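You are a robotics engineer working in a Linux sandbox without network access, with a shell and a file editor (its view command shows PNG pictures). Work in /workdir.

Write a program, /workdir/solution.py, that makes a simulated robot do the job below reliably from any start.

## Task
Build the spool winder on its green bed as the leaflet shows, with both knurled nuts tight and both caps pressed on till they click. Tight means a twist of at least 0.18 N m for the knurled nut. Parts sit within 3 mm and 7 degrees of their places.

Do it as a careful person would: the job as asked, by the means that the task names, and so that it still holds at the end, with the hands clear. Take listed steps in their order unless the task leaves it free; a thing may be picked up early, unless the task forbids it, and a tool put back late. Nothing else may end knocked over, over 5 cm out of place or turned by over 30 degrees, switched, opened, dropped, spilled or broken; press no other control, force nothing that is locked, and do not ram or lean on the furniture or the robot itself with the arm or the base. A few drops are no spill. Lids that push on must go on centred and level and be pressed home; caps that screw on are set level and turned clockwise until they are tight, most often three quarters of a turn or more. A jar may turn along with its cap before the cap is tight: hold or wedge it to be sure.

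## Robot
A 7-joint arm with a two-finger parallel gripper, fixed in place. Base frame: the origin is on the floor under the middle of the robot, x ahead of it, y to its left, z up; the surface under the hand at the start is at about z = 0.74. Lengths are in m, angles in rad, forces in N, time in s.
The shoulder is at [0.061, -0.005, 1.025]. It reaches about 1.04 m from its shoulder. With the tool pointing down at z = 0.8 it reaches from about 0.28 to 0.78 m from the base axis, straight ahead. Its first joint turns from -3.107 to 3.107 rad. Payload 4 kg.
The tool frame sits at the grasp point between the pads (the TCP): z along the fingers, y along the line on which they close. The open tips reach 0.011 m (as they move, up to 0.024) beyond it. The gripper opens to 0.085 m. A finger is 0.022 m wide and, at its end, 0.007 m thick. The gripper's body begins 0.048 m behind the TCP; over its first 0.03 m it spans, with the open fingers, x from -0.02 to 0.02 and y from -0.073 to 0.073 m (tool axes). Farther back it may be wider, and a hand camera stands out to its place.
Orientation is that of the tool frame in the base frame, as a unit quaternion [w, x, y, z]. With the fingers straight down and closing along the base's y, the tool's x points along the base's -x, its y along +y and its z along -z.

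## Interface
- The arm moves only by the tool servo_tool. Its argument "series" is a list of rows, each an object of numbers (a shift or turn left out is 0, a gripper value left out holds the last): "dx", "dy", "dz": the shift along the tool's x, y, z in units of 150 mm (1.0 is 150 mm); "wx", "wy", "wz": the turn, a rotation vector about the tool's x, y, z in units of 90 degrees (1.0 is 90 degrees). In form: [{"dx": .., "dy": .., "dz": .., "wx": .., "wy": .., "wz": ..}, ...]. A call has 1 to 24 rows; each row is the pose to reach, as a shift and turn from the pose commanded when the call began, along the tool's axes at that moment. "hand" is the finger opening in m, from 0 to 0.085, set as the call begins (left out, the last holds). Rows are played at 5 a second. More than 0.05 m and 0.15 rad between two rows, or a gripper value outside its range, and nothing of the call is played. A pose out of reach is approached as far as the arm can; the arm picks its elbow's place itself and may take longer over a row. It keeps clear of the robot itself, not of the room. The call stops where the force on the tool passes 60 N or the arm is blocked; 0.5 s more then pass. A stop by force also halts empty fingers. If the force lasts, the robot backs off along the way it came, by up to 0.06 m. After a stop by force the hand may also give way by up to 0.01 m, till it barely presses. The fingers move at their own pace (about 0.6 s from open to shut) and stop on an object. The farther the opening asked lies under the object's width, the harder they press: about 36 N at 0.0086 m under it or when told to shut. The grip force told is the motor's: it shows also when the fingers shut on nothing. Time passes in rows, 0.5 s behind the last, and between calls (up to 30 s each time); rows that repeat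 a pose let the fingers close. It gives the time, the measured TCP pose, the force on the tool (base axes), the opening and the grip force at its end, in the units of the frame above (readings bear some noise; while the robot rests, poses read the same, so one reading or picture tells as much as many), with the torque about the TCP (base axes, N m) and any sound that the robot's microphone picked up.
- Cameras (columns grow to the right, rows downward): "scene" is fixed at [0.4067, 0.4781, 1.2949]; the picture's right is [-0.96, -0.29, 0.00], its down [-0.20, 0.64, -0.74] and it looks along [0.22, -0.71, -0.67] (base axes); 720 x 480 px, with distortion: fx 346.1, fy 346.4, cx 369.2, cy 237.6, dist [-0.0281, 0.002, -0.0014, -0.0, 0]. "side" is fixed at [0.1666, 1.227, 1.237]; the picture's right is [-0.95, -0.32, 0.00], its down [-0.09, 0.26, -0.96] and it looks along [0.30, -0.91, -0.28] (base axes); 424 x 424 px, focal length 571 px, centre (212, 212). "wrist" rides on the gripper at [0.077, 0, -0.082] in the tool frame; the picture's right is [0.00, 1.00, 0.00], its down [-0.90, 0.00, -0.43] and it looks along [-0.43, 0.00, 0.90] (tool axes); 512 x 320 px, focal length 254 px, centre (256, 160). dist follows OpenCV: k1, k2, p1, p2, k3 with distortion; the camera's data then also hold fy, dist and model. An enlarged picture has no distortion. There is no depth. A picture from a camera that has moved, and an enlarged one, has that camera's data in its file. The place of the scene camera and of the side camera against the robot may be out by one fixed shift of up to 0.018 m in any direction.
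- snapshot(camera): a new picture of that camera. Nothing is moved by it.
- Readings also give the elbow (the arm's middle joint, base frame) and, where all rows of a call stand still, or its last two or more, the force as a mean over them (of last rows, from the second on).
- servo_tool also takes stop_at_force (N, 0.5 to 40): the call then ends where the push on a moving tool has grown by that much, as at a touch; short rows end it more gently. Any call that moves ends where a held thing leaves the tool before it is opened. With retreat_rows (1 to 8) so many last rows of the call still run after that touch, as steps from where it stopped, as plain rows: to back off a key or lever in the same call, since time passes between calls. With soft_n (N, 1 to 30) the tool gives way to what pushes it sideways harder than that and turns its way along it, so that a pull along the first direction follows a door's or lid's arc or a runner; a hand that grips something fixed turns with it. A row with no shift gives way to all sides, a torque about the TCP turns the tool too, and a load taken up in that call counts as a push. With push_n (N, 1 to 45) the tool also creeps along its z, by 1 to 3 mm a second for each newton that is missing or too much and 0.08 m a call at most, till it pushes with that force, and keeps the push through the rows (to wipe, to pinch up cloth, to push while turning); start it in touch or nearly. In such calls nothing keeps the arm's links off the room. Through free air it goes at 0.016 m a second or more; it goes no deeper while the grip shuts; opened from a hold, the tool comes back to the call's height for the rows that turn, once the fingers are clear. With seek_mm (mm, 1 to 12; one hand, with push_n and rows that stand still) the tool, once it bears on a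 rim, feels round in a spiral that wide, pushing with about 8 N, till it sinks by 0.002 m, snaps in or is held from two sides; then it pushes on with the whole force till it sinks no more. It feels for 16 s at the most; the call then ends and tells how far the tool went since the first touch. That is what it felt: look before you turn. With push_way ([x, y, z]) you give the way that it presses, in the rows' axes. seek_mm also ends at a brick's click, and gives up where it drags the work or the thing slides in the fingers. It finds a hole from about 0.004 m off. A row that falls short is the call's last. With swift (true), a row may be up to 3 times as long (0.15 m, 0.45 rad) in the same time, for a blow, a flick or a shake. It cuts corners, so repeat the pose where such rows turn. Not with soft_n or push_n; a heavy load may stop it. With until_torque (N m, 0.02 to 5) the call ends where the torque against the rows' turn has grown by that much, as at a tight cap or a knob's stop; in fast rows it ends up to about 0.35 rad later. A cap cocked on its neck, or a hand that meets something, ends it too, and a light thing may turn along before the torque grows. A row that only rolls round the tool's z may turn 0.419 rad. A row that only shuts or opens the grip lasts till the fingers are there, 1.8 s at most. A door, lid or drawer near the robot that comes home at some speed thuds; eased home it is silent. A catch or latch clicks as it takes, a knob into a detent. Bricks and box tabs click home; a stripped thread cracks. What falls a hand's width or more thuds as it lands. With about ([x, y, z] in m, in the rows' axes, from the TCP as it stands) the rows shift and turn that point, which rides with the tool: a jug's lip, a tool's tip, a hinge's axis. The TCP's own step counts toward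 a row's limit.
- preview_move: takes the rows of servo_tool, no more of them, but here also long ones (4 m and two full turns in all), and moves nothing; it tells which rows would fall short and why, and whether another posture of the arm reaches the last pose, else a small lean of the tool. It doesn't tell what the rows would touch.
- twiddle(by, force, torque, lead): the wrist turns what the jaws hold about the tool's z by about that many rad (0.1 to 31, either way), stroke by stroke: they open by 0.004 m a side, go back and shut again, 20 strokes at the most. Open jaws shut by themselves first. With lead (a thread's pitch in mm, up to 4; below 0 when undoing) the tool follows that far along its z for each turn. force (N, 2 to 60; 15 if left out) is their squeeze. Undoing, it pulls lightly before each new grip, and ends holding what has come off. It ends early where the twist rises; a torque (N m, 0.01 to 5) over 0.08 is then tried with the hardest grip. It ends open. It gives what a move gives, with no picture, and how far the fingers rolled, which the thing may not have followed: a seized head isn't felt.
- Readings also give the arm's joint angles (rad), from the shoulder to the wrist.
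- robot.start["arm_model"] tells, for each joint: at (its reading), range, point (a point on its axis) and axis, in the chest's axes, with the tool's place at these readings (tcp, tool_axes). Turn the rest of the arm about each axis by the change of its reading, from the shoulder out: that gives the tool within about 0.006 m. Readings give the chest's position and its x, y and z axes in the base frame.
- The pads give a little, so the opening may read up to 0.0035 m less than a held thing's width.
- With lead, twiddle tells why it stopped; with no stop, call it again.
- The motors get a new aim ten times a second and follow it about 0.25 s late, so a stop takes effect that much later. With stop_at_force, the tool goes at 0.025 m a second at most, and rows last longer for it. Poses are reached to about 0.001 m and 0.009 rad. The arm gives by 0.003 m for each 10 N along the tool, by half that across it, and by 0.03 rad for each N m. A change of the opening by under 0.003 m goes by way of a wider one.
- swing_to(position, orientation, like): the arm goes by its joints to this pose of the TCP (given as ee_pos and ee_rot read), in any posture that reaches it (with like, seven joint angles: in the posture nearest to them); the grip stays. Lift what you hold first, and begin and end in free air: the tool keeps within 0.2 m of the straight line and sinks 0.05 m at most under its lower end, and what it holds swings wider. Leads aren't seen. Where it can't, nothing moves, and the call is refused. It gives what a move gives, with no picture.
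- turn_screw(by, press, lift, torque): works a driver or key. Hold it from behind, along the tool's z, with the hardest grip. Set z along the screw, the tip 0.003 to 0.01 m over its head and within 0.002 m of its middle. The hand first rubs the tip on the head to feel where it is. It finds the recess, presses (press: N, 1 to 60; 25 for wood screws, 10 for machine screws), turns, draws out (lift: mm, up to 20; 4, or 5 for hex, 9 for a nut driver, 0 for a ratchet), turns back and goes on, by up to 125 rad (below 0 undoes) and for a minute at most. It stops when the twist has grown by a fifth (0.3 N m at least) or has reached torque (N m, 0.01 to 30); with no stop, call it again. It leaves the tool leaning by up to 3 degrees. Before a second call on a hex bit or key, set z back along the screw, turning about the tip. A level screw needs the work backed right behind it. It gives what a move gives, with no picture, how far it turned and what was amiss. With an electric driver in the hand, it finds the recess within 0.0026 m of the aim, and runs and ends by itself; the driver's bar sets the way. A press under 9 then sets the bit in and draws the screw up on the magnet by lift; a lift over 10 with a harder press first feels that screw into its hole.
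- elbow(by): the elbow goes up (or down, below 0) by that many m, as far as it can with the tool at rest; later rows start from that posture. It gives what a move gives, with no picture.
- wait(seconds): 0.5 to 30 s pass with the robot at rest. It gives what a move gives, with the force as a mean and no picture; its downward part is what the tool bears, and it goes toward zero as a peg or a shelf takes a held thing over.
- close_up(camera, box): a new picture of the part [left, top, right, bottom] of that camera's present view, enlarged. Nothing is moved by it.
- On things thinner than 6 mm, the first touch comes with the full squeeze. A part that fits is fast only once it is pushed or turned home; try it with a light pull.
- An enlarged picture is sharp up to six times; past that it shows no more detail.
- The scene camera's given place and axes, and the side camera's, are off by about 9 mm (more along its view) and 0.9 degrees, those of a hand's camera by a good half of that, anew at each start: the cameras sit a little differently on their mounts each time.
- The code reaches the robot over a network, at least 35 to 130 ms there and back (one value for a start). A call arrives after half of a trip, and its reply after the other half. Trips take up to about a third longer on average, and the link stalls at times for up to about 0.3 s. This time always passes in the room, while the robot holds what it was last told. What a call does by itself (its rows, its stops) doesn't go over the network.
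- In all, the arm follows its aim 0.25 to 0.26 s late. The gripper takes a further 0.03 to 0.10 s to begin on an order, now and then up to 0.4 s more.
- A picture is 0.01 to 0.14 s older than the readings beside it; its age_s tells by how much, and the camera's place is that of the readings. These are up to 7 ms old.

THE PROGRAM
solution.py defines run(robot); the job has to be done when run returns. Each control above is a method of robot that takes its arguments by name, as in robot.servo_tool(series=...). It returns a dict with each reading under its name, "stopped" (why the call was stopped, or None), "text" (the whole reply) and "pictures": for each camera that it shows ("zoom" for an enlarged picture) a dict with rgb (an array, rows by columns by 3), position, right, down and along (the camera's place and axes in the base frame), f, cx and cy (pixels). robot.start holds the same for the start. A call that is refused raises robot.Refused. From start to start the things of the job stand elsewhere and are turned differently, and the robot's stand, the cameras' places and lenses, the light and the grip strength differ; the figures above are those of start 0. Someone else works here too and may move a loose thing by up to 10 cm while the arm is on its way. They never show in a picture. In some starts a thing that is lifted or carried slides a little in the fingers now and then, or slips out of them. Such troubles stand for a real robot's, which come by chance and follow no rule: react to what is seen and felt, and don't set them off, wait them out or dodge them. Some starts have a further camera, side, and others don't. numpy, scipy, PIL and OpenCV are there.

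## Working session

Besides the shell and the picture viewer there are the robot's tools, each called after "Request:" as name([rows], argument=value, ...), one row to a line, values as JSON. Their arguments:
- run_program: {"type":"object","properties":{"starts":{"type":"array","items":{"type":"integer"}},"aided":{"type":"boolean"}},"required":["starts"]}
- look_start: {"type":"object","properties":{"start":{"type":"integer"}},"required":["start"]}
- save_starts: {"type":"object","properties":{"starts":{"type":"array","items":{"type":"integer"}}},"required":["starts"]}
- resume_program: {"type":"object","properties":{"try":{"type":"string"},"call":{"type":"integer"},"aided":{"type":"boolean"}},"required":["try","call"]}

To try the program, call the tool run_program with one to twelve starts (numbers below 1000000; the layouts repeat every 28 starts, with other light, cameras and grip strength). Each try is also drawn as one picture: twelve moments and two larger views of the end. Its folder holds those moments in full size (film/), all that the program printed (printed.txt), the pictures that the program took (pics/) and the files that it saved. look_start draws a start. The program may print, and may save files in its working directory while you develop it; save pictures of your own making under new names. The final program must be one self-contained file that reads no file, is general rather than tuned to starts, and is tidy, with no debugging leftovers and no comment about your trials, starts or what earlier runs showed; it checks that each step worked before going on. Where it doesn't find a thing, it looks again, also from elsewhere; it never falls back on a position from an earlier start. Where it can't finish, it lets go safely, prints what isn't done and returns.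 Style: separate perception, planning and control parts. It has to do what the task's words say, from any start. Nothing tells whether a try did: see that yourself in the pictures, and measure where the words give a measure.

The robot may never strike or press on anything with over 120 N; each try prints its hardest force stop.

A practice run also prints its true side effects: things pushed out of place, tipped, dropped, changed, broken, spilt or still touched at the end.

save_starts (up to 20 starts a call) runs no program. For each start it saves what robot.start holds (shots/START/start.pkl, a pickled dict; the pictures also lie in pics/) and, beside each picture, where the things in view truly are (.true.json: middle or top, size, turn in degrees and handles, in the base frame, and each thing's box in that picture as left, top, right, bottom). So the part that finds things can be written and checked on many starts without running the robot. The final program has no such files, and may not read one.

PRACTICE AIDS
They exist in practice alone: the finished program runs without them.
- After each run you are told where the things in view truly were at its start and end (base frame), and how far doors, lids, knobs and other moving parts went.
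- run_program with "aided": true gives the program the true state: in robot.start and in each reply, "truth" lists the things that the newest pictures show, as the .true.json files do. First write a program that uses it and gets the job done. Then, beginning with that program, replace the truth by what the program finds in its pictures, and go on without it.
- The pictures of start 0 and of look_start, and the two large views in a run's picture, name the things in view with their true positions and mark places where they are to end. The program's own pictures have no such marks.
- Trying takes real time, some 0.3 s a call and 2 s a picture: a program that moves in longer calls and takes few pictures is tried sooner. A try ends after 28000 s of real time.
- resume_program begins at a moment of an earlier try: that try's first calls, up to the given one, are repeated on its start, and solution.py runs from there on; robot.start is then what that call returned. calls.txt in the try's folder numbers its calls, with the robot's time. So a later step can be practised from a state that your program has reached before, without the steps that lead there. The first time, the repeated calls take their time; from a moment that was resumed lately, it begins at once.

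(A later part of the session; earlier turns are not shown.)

```bash
cd /workdir; cat > dev/summ.sh <<'EOF'
#!/bin/bash
# one line per step: what happened
for d in "$@"; do echo "## $d"; awk '
/=====/{if(l)print l; l=$2" "$4" "$5":"; n=0}
/DROP/{l=l" DROP"}
/TROUBLE/{t=$0; sub(/.*TROUBLE /,"",t); if(t~/not in the fingers/)t="lost"; if(t~/no longer/)t="gone"; if(t~/no room to grasp/)t="noroom"; if(t!=last||t=="lost")l=l" !"t; last=t}
/STUDY/{s=$0; sub(/.*score /,"",s); split(s,a," "); m=s; sub(/.*lean /,"",m); sub(/ y.* t/,"t",m); gsub(/ +/," ",m); if(n++<4) l=l" S("a[1]" "m")"}
/ park /{s=$0; sub(/.*lean /,"",s); if($0~/None/)s="None"; l=l" P"s; last=""}
/ drag /{l=l" DRAG"; last=""}
/  seated/{l=l" seat"}
/FAILED/{l=l" FAILED"}
END{print l}' $d/log.txt; done
EOF
chmod +x dev/summ.sh; dev/summ.sh runs/025*; grep -A12 "FAILED thread" runs/025_start5/log.txt | head -14;  grep -A12 "FAILED crank" runs/025_start11/log.txt | head -14
```

```text
## runs/025_start11
#73] large gear: DROP !lost S(0.88 8 err[0 0 0]t8) P0 seat
#150] medium gear: DROP !lost S(0.88 0 err[1 0 0]t0) seat
#204] spindle gear: DROP !lost S(0.71 74 err[0 0 0]t74) P9 S(0.72 0 err[0 0 0]t0) seat
#313] spacer : DROP !lost S(0.20 44 err[139 161 -4]t0) S(0.73 0 err[0 0 0]t0) seat
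#380] spacer : seat
#405] cone disc: DROP !lost S(0.82 21 err[ 0 1 -1]t22) P0 seat
#494] gear bridge: DROP !lost S(0.77 13 err[0 0 0]t13) P0 seat
#573] knurled nut: DROP !lost S(0.72 149 err[1 1 0]t148) P139 S(0.77 179 err[0 0 0]t180) P90 S(0.84 90 err[1 0 0]t90) P19 S(0.81 0 err[0 0 0]t0) seat
#803] knurled nut: seat
#844] thread guide: DROP !lost S(0.80 89 err[ 0 0 -1]t90) !noroom S(0.78 89 err[ 0 0 -1]t90) S(0.78 89 err[ 0 0 -1]t90) S(0.78 89 err[ 0 0 -1]t90) FAILED
#1028] crank handle: DROP !lost S(0.73 90 err[0 1 1]t90) S(0.79 152 err[0 0 0]t153) P90 S(0.83 152 err[0 0 1]t153) P90 S(0.84 153 err[1 0 0]t153) P90 P90 P90 P90 P90 P90 P90 FAILED
#1425] bare spool: DROP !lost S(0.82 153 err[1 0 0]t153) S(0.13 86 err[333 114 2]t90) S(0.75 90 err[0 0 1]t90) P90 S(0.78 90 err[0 0 1]t90) P0 seat
#1583] silk cone: DROP !lost S(0.08 107 err[279 -43 -15]t0) S(0.06 123 err[271 -47 -9]t0) S(0.84 0 err[ 1 0 -1]t0) seat
#1674] crank cap: DROP !lost S(0.89 92 err[0 0 1]t90) P20 S(0.92 0 err[0 0 1]t0) seat
#1779] spool cap: DROP !lost S(0.91 0 err[0 1 0]t0) seat
## runs/025_start4
#79] large gear: DROP !lost S(0.88 0 err[-1 0 0]t0) seat
#138] medium gear: DROP !lost S(0.87 0 err[-1 1 0]t0) seat
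#195] spindle gear: DROP !lost S(0.72 103 err[-1 0 0]t102) P9 S(0.70 0 err[-1 1 0]t0) S(0.92 0 err[-1 0 1]t0) seat
#315] spacer : DROP !lost S(0.68 91 err[-1 0 0]t90) !noroom S(0.73 90 err[-1 0 0]t90) S(0.72 90 err[-1 0 0]t90) S(0.77 90 err[-1 0 0]t90) FAILED
#531] spacer : S(0.77 90 err[-1 0 0]t90) S(0.73 90 err[-1 0 0]t90) S(0.73 90 err[-1 0 0]t90) S(0.77 90 err[-1 0 0]t90) FAILED
#749] cone disc: DROP !lost S(0.00 64 err[ -45 -155 8]t90) S(0.00 72 err[ -36 -175 2]t90) S(0.86 0 err[0 1 0]t0) seat
#835] gear bridge: DROP !lost S(0.65 90 err[-1 0 0]t90) S(0.83 0 err[-1 1 0]t180) seat
#910] knurled nut: DROP !lost S(0.65 88 err[-1 1 0]t90) P90 S(0.75 91 err[-1 1 0]t90) P0 seat
#1065] knurled nut: seat
#1110] thread guide: DROP !lost S(0.44 0 err[-1 0 0]t0) S(0.49 0 err[0 0 0]t0) seat
#1192] crank handle: DROP !lost S(0.70 0 err[-1 0 0]t0) seat
#1255] bare spool: DROP !lost S(0.04 75 err[254 161 0]t0) S(0.81 0 err[0 0 0]t0) seat
#1327] silk cone: DROP !lost S(0.77 0 err[ 0 0 -1]t0)
#1361] crank cap: DROP !lost S(0.71 178 err[-1 0 -3]t3) !gone S(0.69 179 err[-1 0 -4]t3) !lost S(0.74 177 err[-1 1 -3]t3) P90 S(0.86 89 err[0 0 0]t90) P20 seat
#1585] spool cap: DROP !lost S(0.69 0 err[0 0 1]t0) !noroom S(0.83 0 err[0 0 1]t0) S(0.68 5 err[0 0 1]t0) !gone S(0.88 0 err[0 0 1]t0) !noroom FAILED
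## runs/025_start5
#78] large gear: !gone S(0.82 0 err[0 0 0]t0) DROP !lost S(0.82 0 err[1 0 0]t0) seat
#166] medium gear: DROP !lost S(0.80 8 err[1 0 0]t8) P0 seat
#243] spindle gear: DROP !lost S(0.69 100 err[1 0 2]t102) P4 seat
#335] spacer : DROP !lost S(0.19 106 err[236 220 -38]t0) S(0.09 64 err[209 180 52]t0) S(0.71 0 err[0 0 0]t0) seat
#419] spacer : seat
#447] cone disc: DROP !lost S(0.82 0 err[ 0 -1 0]t0) seat
#503] gear bridge: S(0.29 62 err[-23 -76 181]t0) S(0.47 75 err[ 61 25 148]t0) !noroom S(0.30 72 err[-28 -72 193]t0) S(0.49 17 err[ 72 11 118]t0) !gone !lost !lost !gone !noroom !gone !noroom FAILED
#880] knurled nut: DROP !lost S(0.47 68 err[ 73 -16 107]t0) S(0.68 50 err[ 1 -1 0]t50) P0 !lost S(0.63 0 err[1 0 0]t0) seat
#1017] knurled nut: P0 seat
#1097] thread guide: DROP !lost S(0.37 0 err[0 0 0]t0) S(0.43 0 err[0 0 0]t0) S(0.09 166 err[116 127 21]t0) FAILED
## runs/025_start6
#75] large gear: DROP !lost S(0.83 0 err[ 0 -1 0]t0) seat
#133] medium gear: DROP !the robot refused servo_tool: row 1 steps farther than a row can; nothing moved S(0.87 0 err[-1 0 0]t0) seat
#197] spindle gear: DROP !lost S(0.72 112 err[-1 0 0]t112) P90 S(0.73 102 err[-1 0 0]t102) P0 seat
#328] spacer : DROP !lost S(0.71 0 err[0 0 0]t0) seat
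#386] spacer : seat
#409] cone disc: DROP !lost S(0.88 0 err[-1 0 0]t0) seat
#473] gear bridge: DROP !lost S(0.85 0 err[0 0 0]t0) seat
#527] knurled nut: DROP !the robot refused servo_tool: row 1 steps farther than a row can; nothing moved S(0.69 0 err[0 0 0]t0) seat
#608] knurled nut: !lost S(0.57 179 err[0 0 0]t180) P90 S(0.70 90 err[0 0 0]t90) P19 S(0.78 0 err[0 0 0]t0) seat
#786] thread guide: DROP !lost S(0.75 89 err[-1 0 -1]t90) !noroom S(0.72 90 err[-1 0 -1]t90) S(0.73 89 err[-1 0 -1]t90) S(0.68 90 err[-1 0 -1]t90) FAILED
#984] crank handle: DROP !lost S(0.75 0 err[-1 0 0]t0) seat
#1049] bare spool: DROP !lost S(0.69 89 err[-1 0 -1]t90) S(0.13 85 err[ 14 222 3]t90) S(0.72 90 err[ 0 -1 1]t90) P0 seat
#1166] silk cone: !gone S(0.78 0 err[-1 0 -1]t0) DROP !lost S(0.80 0 err[-1 0 -1]t0)
#1226] crank cap: DROP !lost S(0.82 177 err[-1 0 -3]t3) P90 S(0.75 86 err[-1 0 1]t87) P20 S(0.80 0 err[0 0 1]t0) seat
#1381] spool cap: DROP !lost S(0.84 0 err[ 0 -1 0]t0) seat
[3078 #1183] FAILED thread guide  fit_edges
    points, pixels, normals = view.outline(shape, place(x, view), hide)
                              ~~~~~~~~~~~~^^^^^^^^^^^^^^^^^^^^^^^^^^^^^
  File "solution.py", line 540, in outline
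    keep &= ~hide(world, self.camera.p)
             ~~~~^^^^^^^^^^^^^^^^^^^^^^
  File "solution.py", line 1124, in hide
    low, high = rays.min((0, 1)), rays.max((0, 1))
                ~~~~~~~~^^^^^^^^
    return umr_minimum(a, axis, None, out, keepdims, initial, where)
ValueError: zero-size array to reduction operation minimum which has no identity

[3404 #1422] FAILED crank handle the crank handle could not be fitted
[3409 #1425] cpu 226
[3409 #1425] ===== bare spool
[3419 #1432]   measure bare spool d [-0.42 -0.29  0.  ] 0.0 s0.89 p0.92 err[0 0 0] y0 t0
[3421 #1433]  grasp heading 180 tilt 0 lean 0 [0.   0.   6.92]
[3426 #1436]   measure bare spool d [0.27 0.08 0.  ] 0.0 s0.78 p0.91 err[0 0 0] y0 t0
[3430 #1440]   measure bare spool d [-0.13  0.23  0.  ] -0.0 s0.81 p0.92 err[0 0 0] y0 t1
[3430 #1440]  gripped 0.0277 39.4 [-0.3  0.7 -0.1]
[3434 #1442] DROP bare spool [ 0.39 -0.    0.87]
[3436 #1443]    >> heard: thud [0.3, -0.3, -0.1] 0.0397
[3438 #1444] TROUBLE it is not in the fingers
[3438 #1445]   truth [([0.36, 0.01, 0.754], -106.0, 90)] tool [0.53 0.09 0.88]
[3450 #1452]   elbow 0.10248983195348085 [ 0.9   0.62  0.76  1.43 -0.37  1.15 -0.53]
```

```bash
cd /workdir; ls; ls dev; wc -l src/*.py; cat dev/build.sh; cat dev/hook.json
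```

```text
dev
pics
runs
shots
solution.py
src
src_v1
src_v2
start0
bedfit0.py
bedfit1.py
build.sh
cal8.npy
data.py
devtools.py
dims.py
drop_run.py
ed.py
exp.sh
hook.json
lib0.py
mont.py
plan_all.py
plan_fallen.py
rect.py
resume.pkl
studies.py
study_test.py
summ.sh
t1.py
tab.py
tab2.py
    14 src/00_head.py
    88 src/10_geometry.py
    16 src/15_hand.py
   156 src/20_shapes.py
   170 src/25_kit.py
   175 src/30_view.py
   102 src/32_fitting.py
   152 src/33_fallen.py
   269 src/34_finding.py
   412 src/40_planning.py
   182 src/50_arm.py
   171 src/55_scout.py
   414 src/60_job.py
  2321 total
#!/bin/bash
cd /workdir
if [ "$1" = final ]; then cat src/*.py | grep -v '# DEV$' > solution.py
else cat src/*.py > solution.py; echo >> solution.py; cat dev/devtools.py >> solution.py; fi
python3 -c "import runpy; runpy.run_path('solution.py')"
{"drop": {"large gear": [0.3, 1.0], "medium gear": [0.3, 1.0], "spindle gear": [0.3, 1.0], "spacer": [0.3, 1.0], "cone disc": [0.3, 1.0], "gear bridge": [0.3, 1.0], "knurled nut": [0.3, 1.0], "thread guide": [0.3, 1.0], "crank handle": [0.3, 1.0], "bare spool": [0.3, 1.0], "silk cone": [0.3, 1.0], "crank cap": [0.3, 1.0], "spool cap": [0.3, 1.0]}, "moves": 10}
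```

```bash
cd /workdir; cat src/00_head.py src/10_geometry.py src/15_hand.py src/25_kit.py
```

```text
"""Builds the spool winder on its bed, step by step as the leaflet shows."""

import math
import re
from dataclasses import dataclass
from functools import cached_property, lru_cache, partial
from itertools import groupby, product

import cv2
import numpy as np
from scipy import ndimage
from scipy.optimize import least_squares
from scipy.spatial.transform import Rotation

# ---------------------------------------------------------------------------
# Geometry
# ---------------------------------------------------------------------------

MM = 1e-3
UP = np.array([0.0, 0.0, 1.0])
TABLE = 0.74


def turn(vector):
    return Rotation.from_rotvec(vector).as_matrix()


def rotvec(matrix):
    return Rotation.from_matrix(matrix).as_rotvec()


def about_z(angle):
    return turn(UP * angle)


def unit(vector):
    return vector / np.maximum(np.linalg.norm(vector, axis=-1, keepdims=True), 1e-12)


def wrap(angle, period=2 * np.pi):
    return (angle + period / 2) % period - period / 2


def level(vector):
    return np.array([vector[0], vector[1], 0.0])


def angle_between(a, b):
    return float(np.arctan2(np.linalg.norm(np.cross(a, b)), np.dot(a, b)))


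def swing_onto(a, b):
    """The least rotation that takes direction a to direction b."""
    return turn(unit(np.cross(a, b)) * angle_between(a, b))


def box_surface(low, high, spacing):
    axes = [np.linspace(a, b, max(2, int(np.ceil((b - a) / spacing)) + 1)) for a, b in zip(low, high)]
    grid = np.stack(np.meshgrid(*axes, indexing="ij"), -1).reshape(-1, 3)
    return grid[((grid == np.array(low)) | (grid == np.array(high))).any(1)]


class Pose:
    """A rigid placement; a @ b chains two of them and a(points) maps points."""

    def __init__(self, p=(0, 0, 0), R=None):
        self.p = np.array(p, float)
        self.R = np.eye(3) if R is None else np.array(R, float)

    def __call__(self, points):
        return np.asarray(points, float) @ self.R.T + self.p

    def __matmul__(self, other):
        return Pose(self(other.p), self.R @ other.R)

    def inverse(self):
        return Pose(-self.R.T @ self.p, self.R.T)

    def shifted(self, shift):
        return Pose(self.p + shift, self.R)

    def leaned(self, vector, centre):
        """Turned about a point by that rotation vector."""
        return Pose(centre, turn(vector)) @ self.shifted(-centre)

    def turned(self, angle, centre=None):
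        """Turned about the vertical through `centre`, or in place."""
        return self.leaned(angle * UP, self.p if centre is None else centre)

    def nudged(self, twist):
        """Shifted by twist[:3] and turned in place by twist[3:], in the outer axes."""
        return Pose(self.p + twist[:3], turn(twist[3:6]) @ self.R)

    @property
    def yaw(self):
        return float(np.arctan2(self.R[1, 0], self.R[0, 0]))

    @property
    def lean(self):
        return angle_between(self.R[:, 2], UP)


def tip_reach(opening):
    """How far the finger tips stand beyond the TCP."""
    return np.sqrt(0.057 ** 2 - ((opening - 0.011) / 2) ** 2) - 0.0328


def finger_boxes(opening):
    """Corner pairs of boxes, in the tool's frame, round the pads and the links behind them."""
    half, tip = opening / 2, tip_reach(opening)
    boxes = [((-0.011, half, tip - 0.019), (0.011, half + 0.009, tip)),
             ((-0.011, half, tip - 0.038), (0.011, half + 0.014, tip - 0.019)),
             ((-0.020, half, tip - 0.062), (0.020, half + 0.032, tip - 0.038))]
    mirror = np.array([1, -1, 1])
    return [(np.minimum(side * low, side * high), np.maximum(side * low, side * high))
            for low, high in np.array(boxes) for side in (1, mirror)]


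# ---------------------------------------------------------------------------
# The kit. Lengths in mm; the bed's frame stands on the table under the large
# gear's pin, with x along the row of pins.
# ---------------------------------------------------------------------------

BED_TOP = 12
PINS = {  # x, y, height over the bed, radius, radius of the flat top
    "left stud": (-51, 0, 32, 4.0, 3.0), "axle": (0, 0, 62, 3.7, 2.8), "idler pin": (58, 0, 14.8, 2.7, 1.85),
    "spindle pin": (94.4, 0, 19.8, 2.7, 1.85), "right stud": (143, 0, 32, 4.0, 3.0),
    "cone pin": (136.9, 60.9, 44.7, 4.7, 3.2),
}
SOCKET = (67, 66.8)
BOLTS = ((-60, -31), (171.1, -31), (171.1, 81.9), (-60, 79.9))
PLATE = Solid(rectangle(249, 129), 0, BED_TOP, at=(55.5, 25))
SOCKET_SOLIDS = (Solid(8.7, BED_TOP, BED_TOP + 13.7, at=SOCKET),
                 Solid(4.8, BED_TOP, BED_TOP + 13.7, at=SOCKET, hole=True))
BOLT_SOLIDS = tuple(Solid(3.45, BED_TOP, BED_TOP + 2, at=at) for at in BOLTS)
BED_PINS = Shape(*SOCKET_SOLIDS, *(Solid(r, BED_TOP, BED_TOP + h, at=(x, y)) for x, y, h, r, _ in PINS.values()))
BED = Shape(PLATE, *BED_PINS.solids, *BOLT_SOLIDS)
BED_MARKS = Shape(*SOCKET_SOLIDS, *(Solid(3.45, BED_TOP + 1.8, BED_TOP + 2, at=at) for at in BOLTS),
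                  *(Solid(r, BED_TOP + h - 0.1, BED_TOP + h, at=(x, y)) for x, y, h, _, r in PINS.values()))
BED_MIDDLE = np.array([*PLATE.at, 0.0])

PAINTS = {  # mean and spread of log red/green, log blue/green and log brightness, against the table's
    "table": ((0, 0, -0.1), (0.02, 0.02, 0.35)), "green": ((-0.06, -0.14, -0.2), (0.04, 0.035, 0.3)),
    "white": ((0.1, -0.07, 0.2), (0.03, 0.03, 0.25)), "cream": ((0.12, -0.2, 0.1), (0.04, 0.045, 0.3)),
    "black": ((0.08, -0.05, -1.3), (0.07, 0.06, 0.45)), "brown": ((0.4, -0.29, -0.75), (0.07, 0.06, 0.25)),
    "tan": ((0.32, -0.39, -0.25), (0.04, 0.06, 0.3)), "gold": ((0.25, -0.78, -0.25), (0.08, 0.2, 0.4)),
    "red": ((0.82, -0.12, -0.6), (0.2, 0.06, 0.3)), "blue": ((-0.18, 0.26, -0.35), (0.08, 0.08, 0.3)),
    "purple": ((0.35, 0.35, -0.65), (0.08, 0.12, 0.3)),
}


@dataclass(eq=False)
class Grip:
    """A way to hold a part."""

    width: float                 # between the pads
    span: tuple                  # the heights between which the part has that width
    floor: float                 # height of the finger tips over the foot of the upright part
    closing: tuple = ()          # directions (degrees, the part's frame) in which the pads may close; else any
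    x: float = 0.0               # where along the part

    @property
    def approach(self):
        return min(self.width + 12, 85) * MM

    @property
    def released(self):
        return min(self.width + 9, 85) * MM


@dataclass(eq=False)
class Kind:
    """A sort of part: how it looks and how it is held."""

    name: str
    shape: Shape
    paints: tuple
    grips: tuple
    symmetry: int = 0            # times that it looks the same in a turn; 0 if it is round
    teeth: int = 0
    detail: Shape = None         # the small feature that tells its yaw
    bare: int = 0                # how many of its last solids are unpainted steel
    stand: Shape = None          # what it is laid out on
    rest: float = 0.0            # height of its foot over the table there
    most_tilt: float = 25.0      # degrees that the tool may lean when it is fitted
    play: float = 0.14           # radians by which it is turned to and fro to make it drop into place
    sag: float = 0.0             # radians by which it tips on its seat till it is capped
    reversible: bool = False     # the same either way up
    topples: bool = False        # too slender to stand on the table

    @property
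    def steady(self):
        """The lean from which it safely rocks back onto its foot."""
        return 0.55 * np.arctan2(np.abs(self.shape.solids[0].rim).max(0).min(), self.shape.middle[2])

    @property
    def painted(self):
        return [s for s in self.shape.solids[:len(self.shape.solids) - self.bare] if not s.hole]


def bore(radius, height, x=0.0):
    return Solid(radius, 0, height, at=(x, 0), hole=True)


def crank_plate():
    side = [(38.7, 4.4), (37.2, 7.7), (33.7, 9.3), (-7.2, 13.65), (-29.4, 13.65), (-32.9, 12.15), (-34.4, 8.65)]
    return Solid(side + [(x, -y) for x, y in side[::-1]], 0, 10.2, at=(20, 0))


BOTH = ("top", "foot")
DRIVE = Solid(rectangle(14.2, 14.2), 44.3, 54)
EYE = Ring(56.8, 5.9, 1.25)
LARGE_GEAR = Kind(
    "large gear",
    Shape(Solid(cogs(30, 33.2, 38.15, 0.64, 0.24), 0, 9), Solid(10.6, 9, 44.3, creases=BOTH), DRIVE, bore(4.25, 54)),
    ("cream", "white"), (Grip(21.2, (20, 44), 20), Grip(76.2, (0, 9), 2, tuple(range(6, 180, 12)))),
    symmetry=2, teeth=30, detail=Shape(DRIVE))
MEDIUM_GEAR = Kind(
    "medium gear",
    Shape(Solid(cogs(18, 18.7, 23.65, 0.68, 0.2), 0, 9), Solid(8.55, 9, 15.1, creases=BOTH), bore(3.4, 15.1)),
    ("blue",), (Grip(47, (0, 9), 2, tuple(range(10, 180, 20))),), symmetry=18, teeth=18)
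SPINDLE_GEAR = Kind(
    "spindle gear",
    Shape(Solid(cogs(12, 11.6, 16.4, 0.7, 0.21), 0, 9), Solid(6.7, 9, 24.5, creases=BOTH), Solid(3.4, 24.5, 73.2)),
    ("red",), (Grip(14, (12, 24), 12), Grip(6.8, (40, 60), 42)), symmetry=12, teeth=12, bare=1, play=0.2)
SPACER = Kind("spacer", Shape(Solid(8.2, 0, 16), bore(4.9, 16)), ("black",), (Grip(16.4, (1, 15), 3),),
              reversible=True)
CONE_DISC = Kind("cone disc", Shape(Solid(23.7, 0, 9.8), bore(5.95, 9.8)), ("brown",), (Grip(47.4, (0, 10), 2),),
                 reversible=True)
BRIDGE = Kind(
    "gear bridge",
    Shape(Solid(rectangle(221.6, 33.6), 0, 8.2), bore(4.9, 8.2, -97), bore(11.9, 8.2, -46), bore(8.8, 8.2, 48.4),
          bore(4.9, 8.2, 97)),
    ("white", "cream"), tuple(Grip(33.6, (0, 8), -3, (90,), x) for x in (0, 20, -20)), symmetry=1,
    stand=Shape(*(Solid(rectangle(14, 54), 0, 12, at=(x, 0)) for x in (-70, 70))), rest=12, play=0.03,
    reversible=True)
NUT = Kind("knurled nut", Shape(Solid(8.5, 0, 4, creases=()), Solid(12.45, 4, 13.9), bore(5, 13.9)),
           ("gold",), (Grip(25, (4, 14), 4.5),), most_tilt=0)
GUIDE = Kind(
    "thread guide",
    Shape(Solid(4, 0, 12, creases=()), Solid(6.6, 12, 47.4, creases=("foot",)),
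          Solid(6.6, 47.4, 51.1, 0.35, creases=()), EYE),
    ("gold",), (Grip(13.2, (24, 46), 24),), symmetry=2, detail=Shape(EYE), bare=1,
    stand=Shape(Solid(23, 0, 14)), rest=2, most_tilt=48, topples=True)
CRANK = Kind(
    "crank handle",
    Shape(crank_plate(), Solid(rectangle(15.7, 15.7), 0, 10.2, hole=True),
          Solid(6, 10.2, 32, 1.41, at=(48.1, 0), creases=()), Solid(8.48, 32, 39.5, 0.72, at=(48.1, 0), creases=())),
    ("black", "brown"), (Grip(27.3, (0, 10), 2, (90,)), Grip(73.1, (0, 10), 2, (0,), 22.15)), symmetry=1,
    sag=0.11)
SPOOL = Kind(
    "bare spool",
    Shape(Solid(14.9, 0, 3), Solid(8.4, 3, 37, creases=()), Solid(14.9, 37, 40.1, creases=()), bore(4.1, 40.1)),
    ("tan", "brown"), (Grip(29.8, (36, 41), 22),), reversible=True)
CONE = Kind(
    "silk cone",
    Shape(Solid(20.8, 0, 5, creases=()), Solid(20.7, 5, 65.5, 0.7, creases=()),
          Solid(9.6, 65.5, 73, 0.875, creases=("foot",))),
    ("purple", "tan"), (Grip(33, (48, 58), 48),))
CRANK_CAP = Kind("crank cap", Shape(Solid(10.4, 0, 11.9, creases=()), Solid(10.4, 11.9, 15.2, 0.57, creases=())),
                 ("gold",), (Grip(20.8, (1, 12), 3),), most_tilt=0)
SPOOL_CAP = Kind("spool cap", Shape(Solid(8.4, 0, 11.8, creases=()), Solid(8.4, 11.8, 14.9, 0.59, creases=())),
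                 ("red",), (Grip(16.8, (1, 12), 3),), most_tilt=0)


@dataclass(eq=False)
class Seat:
    """Where a part belongs: its foot in the bed's frame, and the height at which it begins to slide on."""

    kind: Kind
    x: float
    y: float
    z: float
    entry: float
    fastening: str = "slide"


LEAFLET = (
    Seat(LARGE_GEAR, 0, 0, 0, 62), Seat(MEDIUM_GEAR, 58, 0, 0, 15), Seat(SPINDLE_GEAR, 94.4, 0, 0, 20),
    Seat(SPACER, -51, 0, 0, 32), Seat(SPACER, 143, 0, 0, 32), Seat(CONE_DISC, 136.9, 60.9, 0, 45),
    Seat(BRIDGE, 46, 0, 16, 74),
    Seat(NUT, -51, 0, 24, 32, "screw"), Seat(NUT, 143, 0, 24, 32, "screw"), Seat(GUIDE, *SOCKET, 2, 14),
    Seat(CRANK, 0, 0, 44.3, 62), Seat(SPOOL, 94.4, 0, 24.5, 74), Seat(CONE, 136.9, 60.9, 10, 45),
    Seat(CRANK_CAP, 0, 0, 54.5, 62, "press"), Seat(SPOOL_CAP, 94.4, 0, 66.4, 74, "press"),
)
KINDS = tuple(dict.fromkeys(seat.kind for seat in LEAFLET))
```

```bash
cd /workdir; cat src/60_job.py
```

```text
# ---------------------------------------------------------------------------
# Control: taking parts and putting them down
# ---------------------------------------------------------------------------

class Handler:
    """Picks parts up, keeps track of them in the fingers, and lets go of them."""

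    def __init__(self, arm, scout):
        self.arm, self.scout, self.scene = arm, scout, scout.scene
        self.last_seen = self.scene.middle
        self.failed = []

    def plan(self, part, place, habit=None, *without):
        place = place if part.upright or part.kind.topples else None
        return plan_grasp(Space(self.arm.reach, self.scene, part, *without), part, place, habit, self.failed)

    def sight(self, part, reach, yaw_doubt):
        self.last_seen = part.middle
        if self.scout.measure(part, reach, yaw_doubt) is None:
            self.scene.loose.remove(part)
            raise Trouble("it is no longer where it was")

    def approach(self, part, place):
        """Hover before a part, looking again until the planned grasp stays the same; None if there is no room."""
        arm, grasp = self.arm, None
        for look in range(4):
            former, grasp = grasp, self.plan(part, place, grasp)
            if grasp is None:
                break
            self.failed.append(grasp)
            arm.travel(self.scout.space, grasp.hover)
            self.failed.pop()
            if former is not None and grasp.unlike(former) < 0.12 or look == 3:
                break
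            arm.grip(grasp.hold.grip.approach)
            self.sight(part, 0.006, 0.15 if part.kind.symmetry == 1 else np.pi)
        return grasp

    def take(self, part, place):
        """Close the fingers on a part; False if there is no room for them."""
        arm, grasp = self.arm, self.approach(part, place)
        if grasp is None:
            return False
        dev(' grasp heading %.0f tilt %.0f' % (np.degrees(heading_of(grasp.tool)), grasp.hold.tilt), 'lean %.0f' % np.degrees(part.pose.lean), grasp.hold.pose(np.array([grasp.hold.grip.x, 0, np.mean(grasp.hold.grip.span)]) * MM) * 1e3)  # DEV
        self.failed.append(grasp)
        arm.grip(grasp.hold.grip.approach)
        if not arm.feel(grasp.tool.p - arm.aim.p, 6, 0.005):
            raise Trouble("the fingers met something on the way down")
        planned = part.middle
        self.sight(part, 0.004, 0.05)
        arm.settle(grasp.tool.shifted(part.middle - planned))
        arm.grip(0)
        self.scene.loose.remove(part)
        hold = arm.hold = grasp.hold
        arm.check_grip()
        view = self.scout.measure(part, 0.002, 0.05)
        if view is not None:
            hold.pose = arm.tool.inverse() @ part.pose.leaned(grasp.sway, part.middle)
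        hold.seen = fit_held(part.kind, view or arm.look(part.hull, 0.008), hold.pose)[0]
        if view is None or not part.upright:
            hold.pose = hold.seen
        dev(' gripped', arm.opening, arm.reply['grip_force'], arm.force)  # DEV
        self.failed.pop()
        return True

    def lift(self, force):
        """Draw the held part straight up, over the pins if it is on the bed; False if that force does not free it."""
        arm = self.arm
        on_bed = PLATE.contains(level(self.scene.bed.inverse()(arm.load.p)), -0.01)
        lowest = arm.load(arm.hold.kind.shape.hull)[:, 2].min()
        free = arm.feel(max(0.022, on_bed * (TABLE + 0.09 - lowest)) * UP, force)
        arm.check_grip()
        return free

    def check_hold(self):
        """Look whether the held part has slid or swung in the fingers, and allow for it."""
        arm, hold, shape = self.arm, self.arm.hold, self.arm.hold.kind.shape
        view = arm.look(arm.load(shape.hull), 0.008)
        seen, share = fit_held(hold.kind, view, hold.seen)
        change = seen @ hold.seen.inverse()
        slide = seen(shape.middle) - hold.seen(shape.middle)
        dev_held(arm, view, seen, share, slide, change)  # DEV
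        if share > 0.45 and np.linalg.norm(rotvec(change.R)) > np.clip(2.6 * MM / shape.size, 0.03, 0.16):
            hold.pose, hold.seen = change @ hold.pose, seen
        elif share > 0.45 and np.linalg.norm(slide) > 0.7 * MM:
            hold.pose, hold.seen = hold.pose.shifted(slide), hold.seen.shifted(slide)

    def carry(self, goal, height):
        """Bring the held part to that height over a pose."""
        arm = self.arm
        arm.travel(self.scout.space, goal.shifted((height + 0.005) * UP) @ arm.hold.pose.inverse())
        self.check_hold()
        if arm.hold.kind.symmetry == 0 and goal.lean < 0.1:
            goal = Pose(goal.p, about_z(arm.load.yaw))
        above = goal.shifted(height * UP) @ arm.hold.pose.inverse()
        if np.linalg.norm(above.R - arm.aim.R) > 0.03:
            arm.travel(self.scout.space, above.shifted(0.005 * UP))
        arm.move(above)
        arm.settle(above, arm.hold.pose.p)
        arm.check_grip()

    def park(self):
        """Put the held part on the table, or if there is no room on whatever is under it, and let go of it."""
        arm, space, kind = self.arm, self.scout.space, self.arm.hold.kind
        goal = plan_parking(space, arm.hold)
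        dev(' park', goal and goal.p, goal and 'lean %.0f' % np.degrees(goal.lean))  # DEV
        if goal is None or not arm.can_travel(space, goal.shifted(0.03 * UP) @ arm.hold.pose.inverse()):
            return self.set_down()
        self.carry(goal, 0.025)
        arm.feel(-0.034 * UP, 4, 0.003)
        arm.check_grip()
        part = Part(kind, Pose([*arm.load.p[:2], TABLE], about_z(arm.load.yaw)))
        stands = arm.load.lean < 0.1
        self.let_go()
        if stands and not kind.topples:
            self.scene.loose.insert(0, part)

    def set_down(self):
        """Lower the held part straight down till it touches, and let go of it."""
        arm = self.arm
        arm.feel((TABLE - 0.005 - arm.load(arm.hold.kind.shape.hull)[:, 2].min()) * UP, 4, 0.005)
        self.let_go()

    def let_go(self):
        """Ease off, open the fingers and draw them straight up."""
        arm = self.arm
        self.last_seen, released = arm.load.p, arm.hold.grip.released
        arm.ease()
        arm.hold = None
        arm.grip(released)
        self.rise()

    def rise(self):
        arm = self.arm
        arm.feel(0.03 * UP, 10, 0.005)
        lifts = (arm.aim.shifted(height * UP) for height in (0.05, 0.035, 0.02))
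        arm.move(next(filter(arm.reach.allows, lifts), arm.aim))

    def make_room(self, part, place):
        """Move away a neighbour that leaves no room to grasp a part."""
        others = [other for other in self.scene.loose if other is not part and not other.kind.stand]
        for other in sorted(others, key=lambda other: np.linalg.norm(other.middle - part.middle))[:3]:
            if self.plan(part, place, None, other) is not None and self.take(other, None) and self.lift(20):
                return self.park()
        self.scene.loose.remove(part)
        raise Trouble("there is no room to grasp it")

    def clear(self):
        """After trouble, get the hand empty and clear of everything."""
        arm = self.arm
        arm.aim = arm.tool
        if arm.holds and (arm.load.p[2] > TABLE + 0.1 or self.lift(8)):
            self.park()
        elif arm.holds:
            self.let_go()
        else:
            if arm.hold is not None:
                self.last_seen = arm.tool.p
            arm.hold = None
            arm.grip(arm.opening + 0.009)
            self.rise()


# ---------------------------------------------------------------------------
# Control: fitting a part that is held over its seat
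# ---------------------------------------------------------------------------

class Fitter:
    """Slides, screws or presses the held part onto a seat, where its foot is to stand at the height `floor`."""

    TIGHT, TIGHTENING = 0.22, 0.28
    PITCH = 1.25

    def __init__(self, arm, seat, spot):
        self.arm, self.seat, self.spot = arm, seat, spot
        self.tight = False
        arm.sounds.clear()

    @property
    def height(self):
        """How far the held part stands over its seat, in mm."""
        return (self.arm.load.p[2] - self.spot[2]) / MM

    @property
    def fast(self):
        """Whether the part has been fastened as its seat asks."""
        clicked = self.arm.sounds.count("snap") > self.arm.sounds.count("pop")
        return {"slide": True, "screw": self.tight, "press": clicked}[self.seat.fastening]

    def fit(self):
        {"slide": self.slide_on, "screw": self.screw_on, "press": self.press_on}[self.seat.fastening]()

    def lower(self, force=6):
        """Lower the held part until it bears on something, and tell its height then."""
        self.arm.feel(-(self.height + 2.5) * MM * UP, force, 0.003)
        self.arm.check_grip()
        dev(' lowered', (self.arm.load.p - self.spot) * 1e3, self.arm.force)  # DEV
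        return self.height

    def push(self, poses, force, **options):
        """Pass through those poses while pushing straight down."""
        return self.arm.play(poses, push_n=force, push_way=(-self.arm.aim.R[2]).tolist(), **options)

    def seek(self):
        """Feel round for the pin under the held part."""
        self.push([self.arm.aim] * 3, 8, seek_mm=4)

    def wiggle(self, angle):
        """Turn the held part to and fro under a light push."""
        arm = self.arm
        self.push([arm.aim.turned(angle * np.sin(phase), arm.load.p) for phase in np.linspace(0, 2 * np.pi, 21)[1:]], 5)

    def slide_on(self):
        seat = self.seat
        for attempt in range(6):
            if self.lower(8 if attempt else 6) < 2:
                return
            if attempt in (2, 4) and seat.kind.symmetry:
                self.wiggle(seat.kind.play)
            elif attempt in (1, 3):
                self.seek()
        if self.height > seat.entry - seat.z - 4:
            raise Trouble("it does not go on")

    def press_on(self):
        for _ in range(3):
            if self.lower() > 3 and self.lower(8) > 3:
                self.seek()
            for force in (14, 20):
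                if not self.fast and self.height < 4.5:
                    self.push([self.arm.aim] * 5, force)
                    dev(' pressed', force, self.height, self.arm.force)  # DEV
            if self.fast:
                return
        raise Trouble("it does not click")

    def screw_on(self):
        """Turn the nut onto its stud in one long stroke, try it with a light pull, and tighten it."""
        arm = self.arm
        for attempt in range(3):
            self.lower()
            if attempt:
                self.seek()
            start = arm.aim
            self.push([arm.aim] * 4, 4)
            for _ in range(2):
                self.push([arm.aim.turned(-0.15 * k, arm.load.p) for k in range(1, 16)], 4)
            caught = not arm.feel(0.004 * UP, 4, 0.001)
            dev(' caught', caught, self.height, arm.force)  # DEV
            arm.check_grip()
            if caught:
                return self.tighten()
            arm.move(arm.aim.shifted(0.004 * UP), start.shifted(0.008 * UP))
        raise Trouble("its thread does not catch")

    def tighten(self):
        """Run down a nut that is on its thread till the twist has twice shown it to be tight."""
        arm, grip = self.arm, self.arm.hold.grip
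        height, rises = float(np.clip(self.height, 0, 8)), 0
        arm.ease()
        for _ in range(8):
            self.centre(grip, height)
            arm.run("twiddle", by=2.5 if rises else 31, force=15, torque=self.TIGHTENING, lead=self.PITCH)
            dev(' twiddled', (arm.load.p - self.spot) * 1e3)  # DEV
            if arm.said("shut on nothing"):
                raise Trouble("it came off its stud")
            height = float(np.clip(self.height, 0, height))
            if arm.said("twist at the wrist rose"):
                height, rises = 0.0, rises + 1
                self.tight = rises > 1 or self.resists(grip)
            if self.tight:
                return
        raise Trouble("it does not get tight")

    def centre(self, grip, height):
        """Set the open fingers upright round a nut at that height on its stud."""
        arm = self.arm
        arm.grip(grip.approach)
        tcp = self.spot + ((height + grip.floor) * MM + tip_reach(grip.width * MM)) * UP
        goal = Pose(tcp, tool_axes(heading_of(arm.tool)))
        arm.move(goal, stop_at_force=8)
        arm.settle(goal)
        arm.hold.pose = goal.inverse() @ Pose(self.spot + height * MM * UP)

    def resists(self, grip):
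        """Whether the nut bears the twist that counts as tight."""
        arm = self.arm
        self.centre(grip, 0.0)
        if arm.reach.roll(arm.aim) < -1.5:
            arm.move(arm.aim.turned(1.0))
        arm.grip(0)
        arm.check_grip()
        start, lack = arm.aim, self.TIGHT - arm.twist
        if lack > 0:
            arm.play([start.turned(-0.025 * k) for k in range(1, 13)], until_torque=max(lack, 0.02))
        dev(' tight?', lack, wrap(arm.tool.yaw - start.yaw), arm.reply['moment'])  # DEV
        return lack <= 0 or arm.said("the torque grew")


# ---------------------------------------------------------------------------
# The job
# ---------------------------------------------------------------------------

class Step:
    """One part's way to its seat: it is looked at and moved until it is seen there and known to be fast."""

    MOST_MOVES = 20

    def __init__(self, handler, seat):
        self.handler, self.arm, self.scout, self.scene = handler, handler.arm, handler.scout, handler.scene
        self.seat, self.place = seat, place_of(seat, self.scene)
        self.goal = self.place.poses[0]
        self.fitter = Fitter(self.arm, seat, self.goal.p)
        self.may_be_seated = False
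        handler.failed.clear()

    def carry_out(self):
        troubled = False
        for _ in range(self.MOST_MOVES):
            try:
                if troubled:
                    self.handler.clear()
                troubled = False
                part = self.locate()
                if self.is_on_seat(part) and self.is_fitted(part):
                    self.scene.loose.remove(part)
                    self.scene.built.append(part)
                    return
                self.move(part)
            except Trouble as trouble:
                troubled = True
                print(f"{self.seat.kind.name}: {trouble}")
                dev('TROUBLE', trouble); dev_truth(self.arm, self.seat.kind)  # DEV
        raise Trouble(f"the {self.seat.kind.name} could not be fitted")

    def locate(self):
        kind, scene = self.seat.kind, self.scene
        if scene.lacks(kind) and self.may_be_seated:
            part = self.scout.find_seated(kind, self.goal)
            if part is not None:
                scene.loose.insert(0, part)
        self.may_be_seated = False
        part = self.scout.find(kind, self.handler.last_seen)
        if part is None:
            raise Trouble("it was not found")
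        return part

    def is_on_seat(self, part):
        return part.pose.lean < 0.05 + part.kind.sag and np.linalg.norm(level(part.pose.p - self.goal.p)) < 3 * MM

    def is_fitted(self, part):
        symmetry = part.kind.symmetry
        askew = symmetry in (1, 2) and abs(wrap(part.pose.yaw - self.scene.bed.yaw, 2 * np.pi / symmetry)) > 0.095
        return part.pose.p[2] - self.goal.p[2] < 3.5 * MM and not askew and self.fitter.fast

    def move(self, part):
        """Take the part to its seat or, if no grasp does for that, to a place from where one will."""
        handler, arm = self.handler, self.arm
        upright, may_be_threaded = part.upright, self.seat.fastening == "screw" and self.is_on_seat(part)
        if not handler.take(part, self.place):
            return handler.make_room(part, self.place)
        if not handler.lift(5 if may_be_threaded else 20):
            if not may_be_threaded:
                raise Trouble("it does not come free")
            self.may_be_seated = True
            self.fitter.tighten()
            return handler.let_go()
        goal = plan_release(self.scout.space, arm.hold, self.place)[1]
        if goal is None or not (upright or part.kind.topples):
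            return handler.park()
        handler.carry(goal, self.place.rise)
        if arm.hold.tilt > self.place.most_tilt + 12:
            return handler.park()
        self.goal, self.may_be_seated = goal, True
        self.fitter.fit()
        handler.let_go()


def withdraw(handler):
    """Leave the hand empty and well above the bed."""
    arm, scout = handler.arm, handler.scout
    for _ in range(3):
        try:
            handler.clear()
            arm.travel(scout.space, scout.lookout(scout.LOOKOUTS[0], known_free=True))
            return
        except Trouble as trouble:
            print(f"withdrawing: {trouble}")
    if arm.holds:
        handler.set_down()


def run(robot):
    robot = Counting(robot)  # DEV
    arm = Arm(robot)
    scout = Scout(arm)
    try:
        scout.find_bed()
    except Trouble as trouble:
        print(f"Nothing is built: {trouble}.")
        return
    handler = Handler(arm, scout)
    try:
        scout.survey()
        dev_compare(scout.scene)  # DEV
        for seat in LEAFLET:
            dev_save(handler); dev('=====', seat.kind.name)  # DEV
            Step(handler, seat).carry_out()
        print("The spool winder is built.")
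    except Trouble as trouble:
        lacking = ", ".join(seat.kind.name for seat in LEAFLET[len(scout.scene.built):])
        print(f"Stopped, since {trouble}. Not fitted: {lacking}.")
    withdraw(handler)
    dev_end(handler)  # DEV
```

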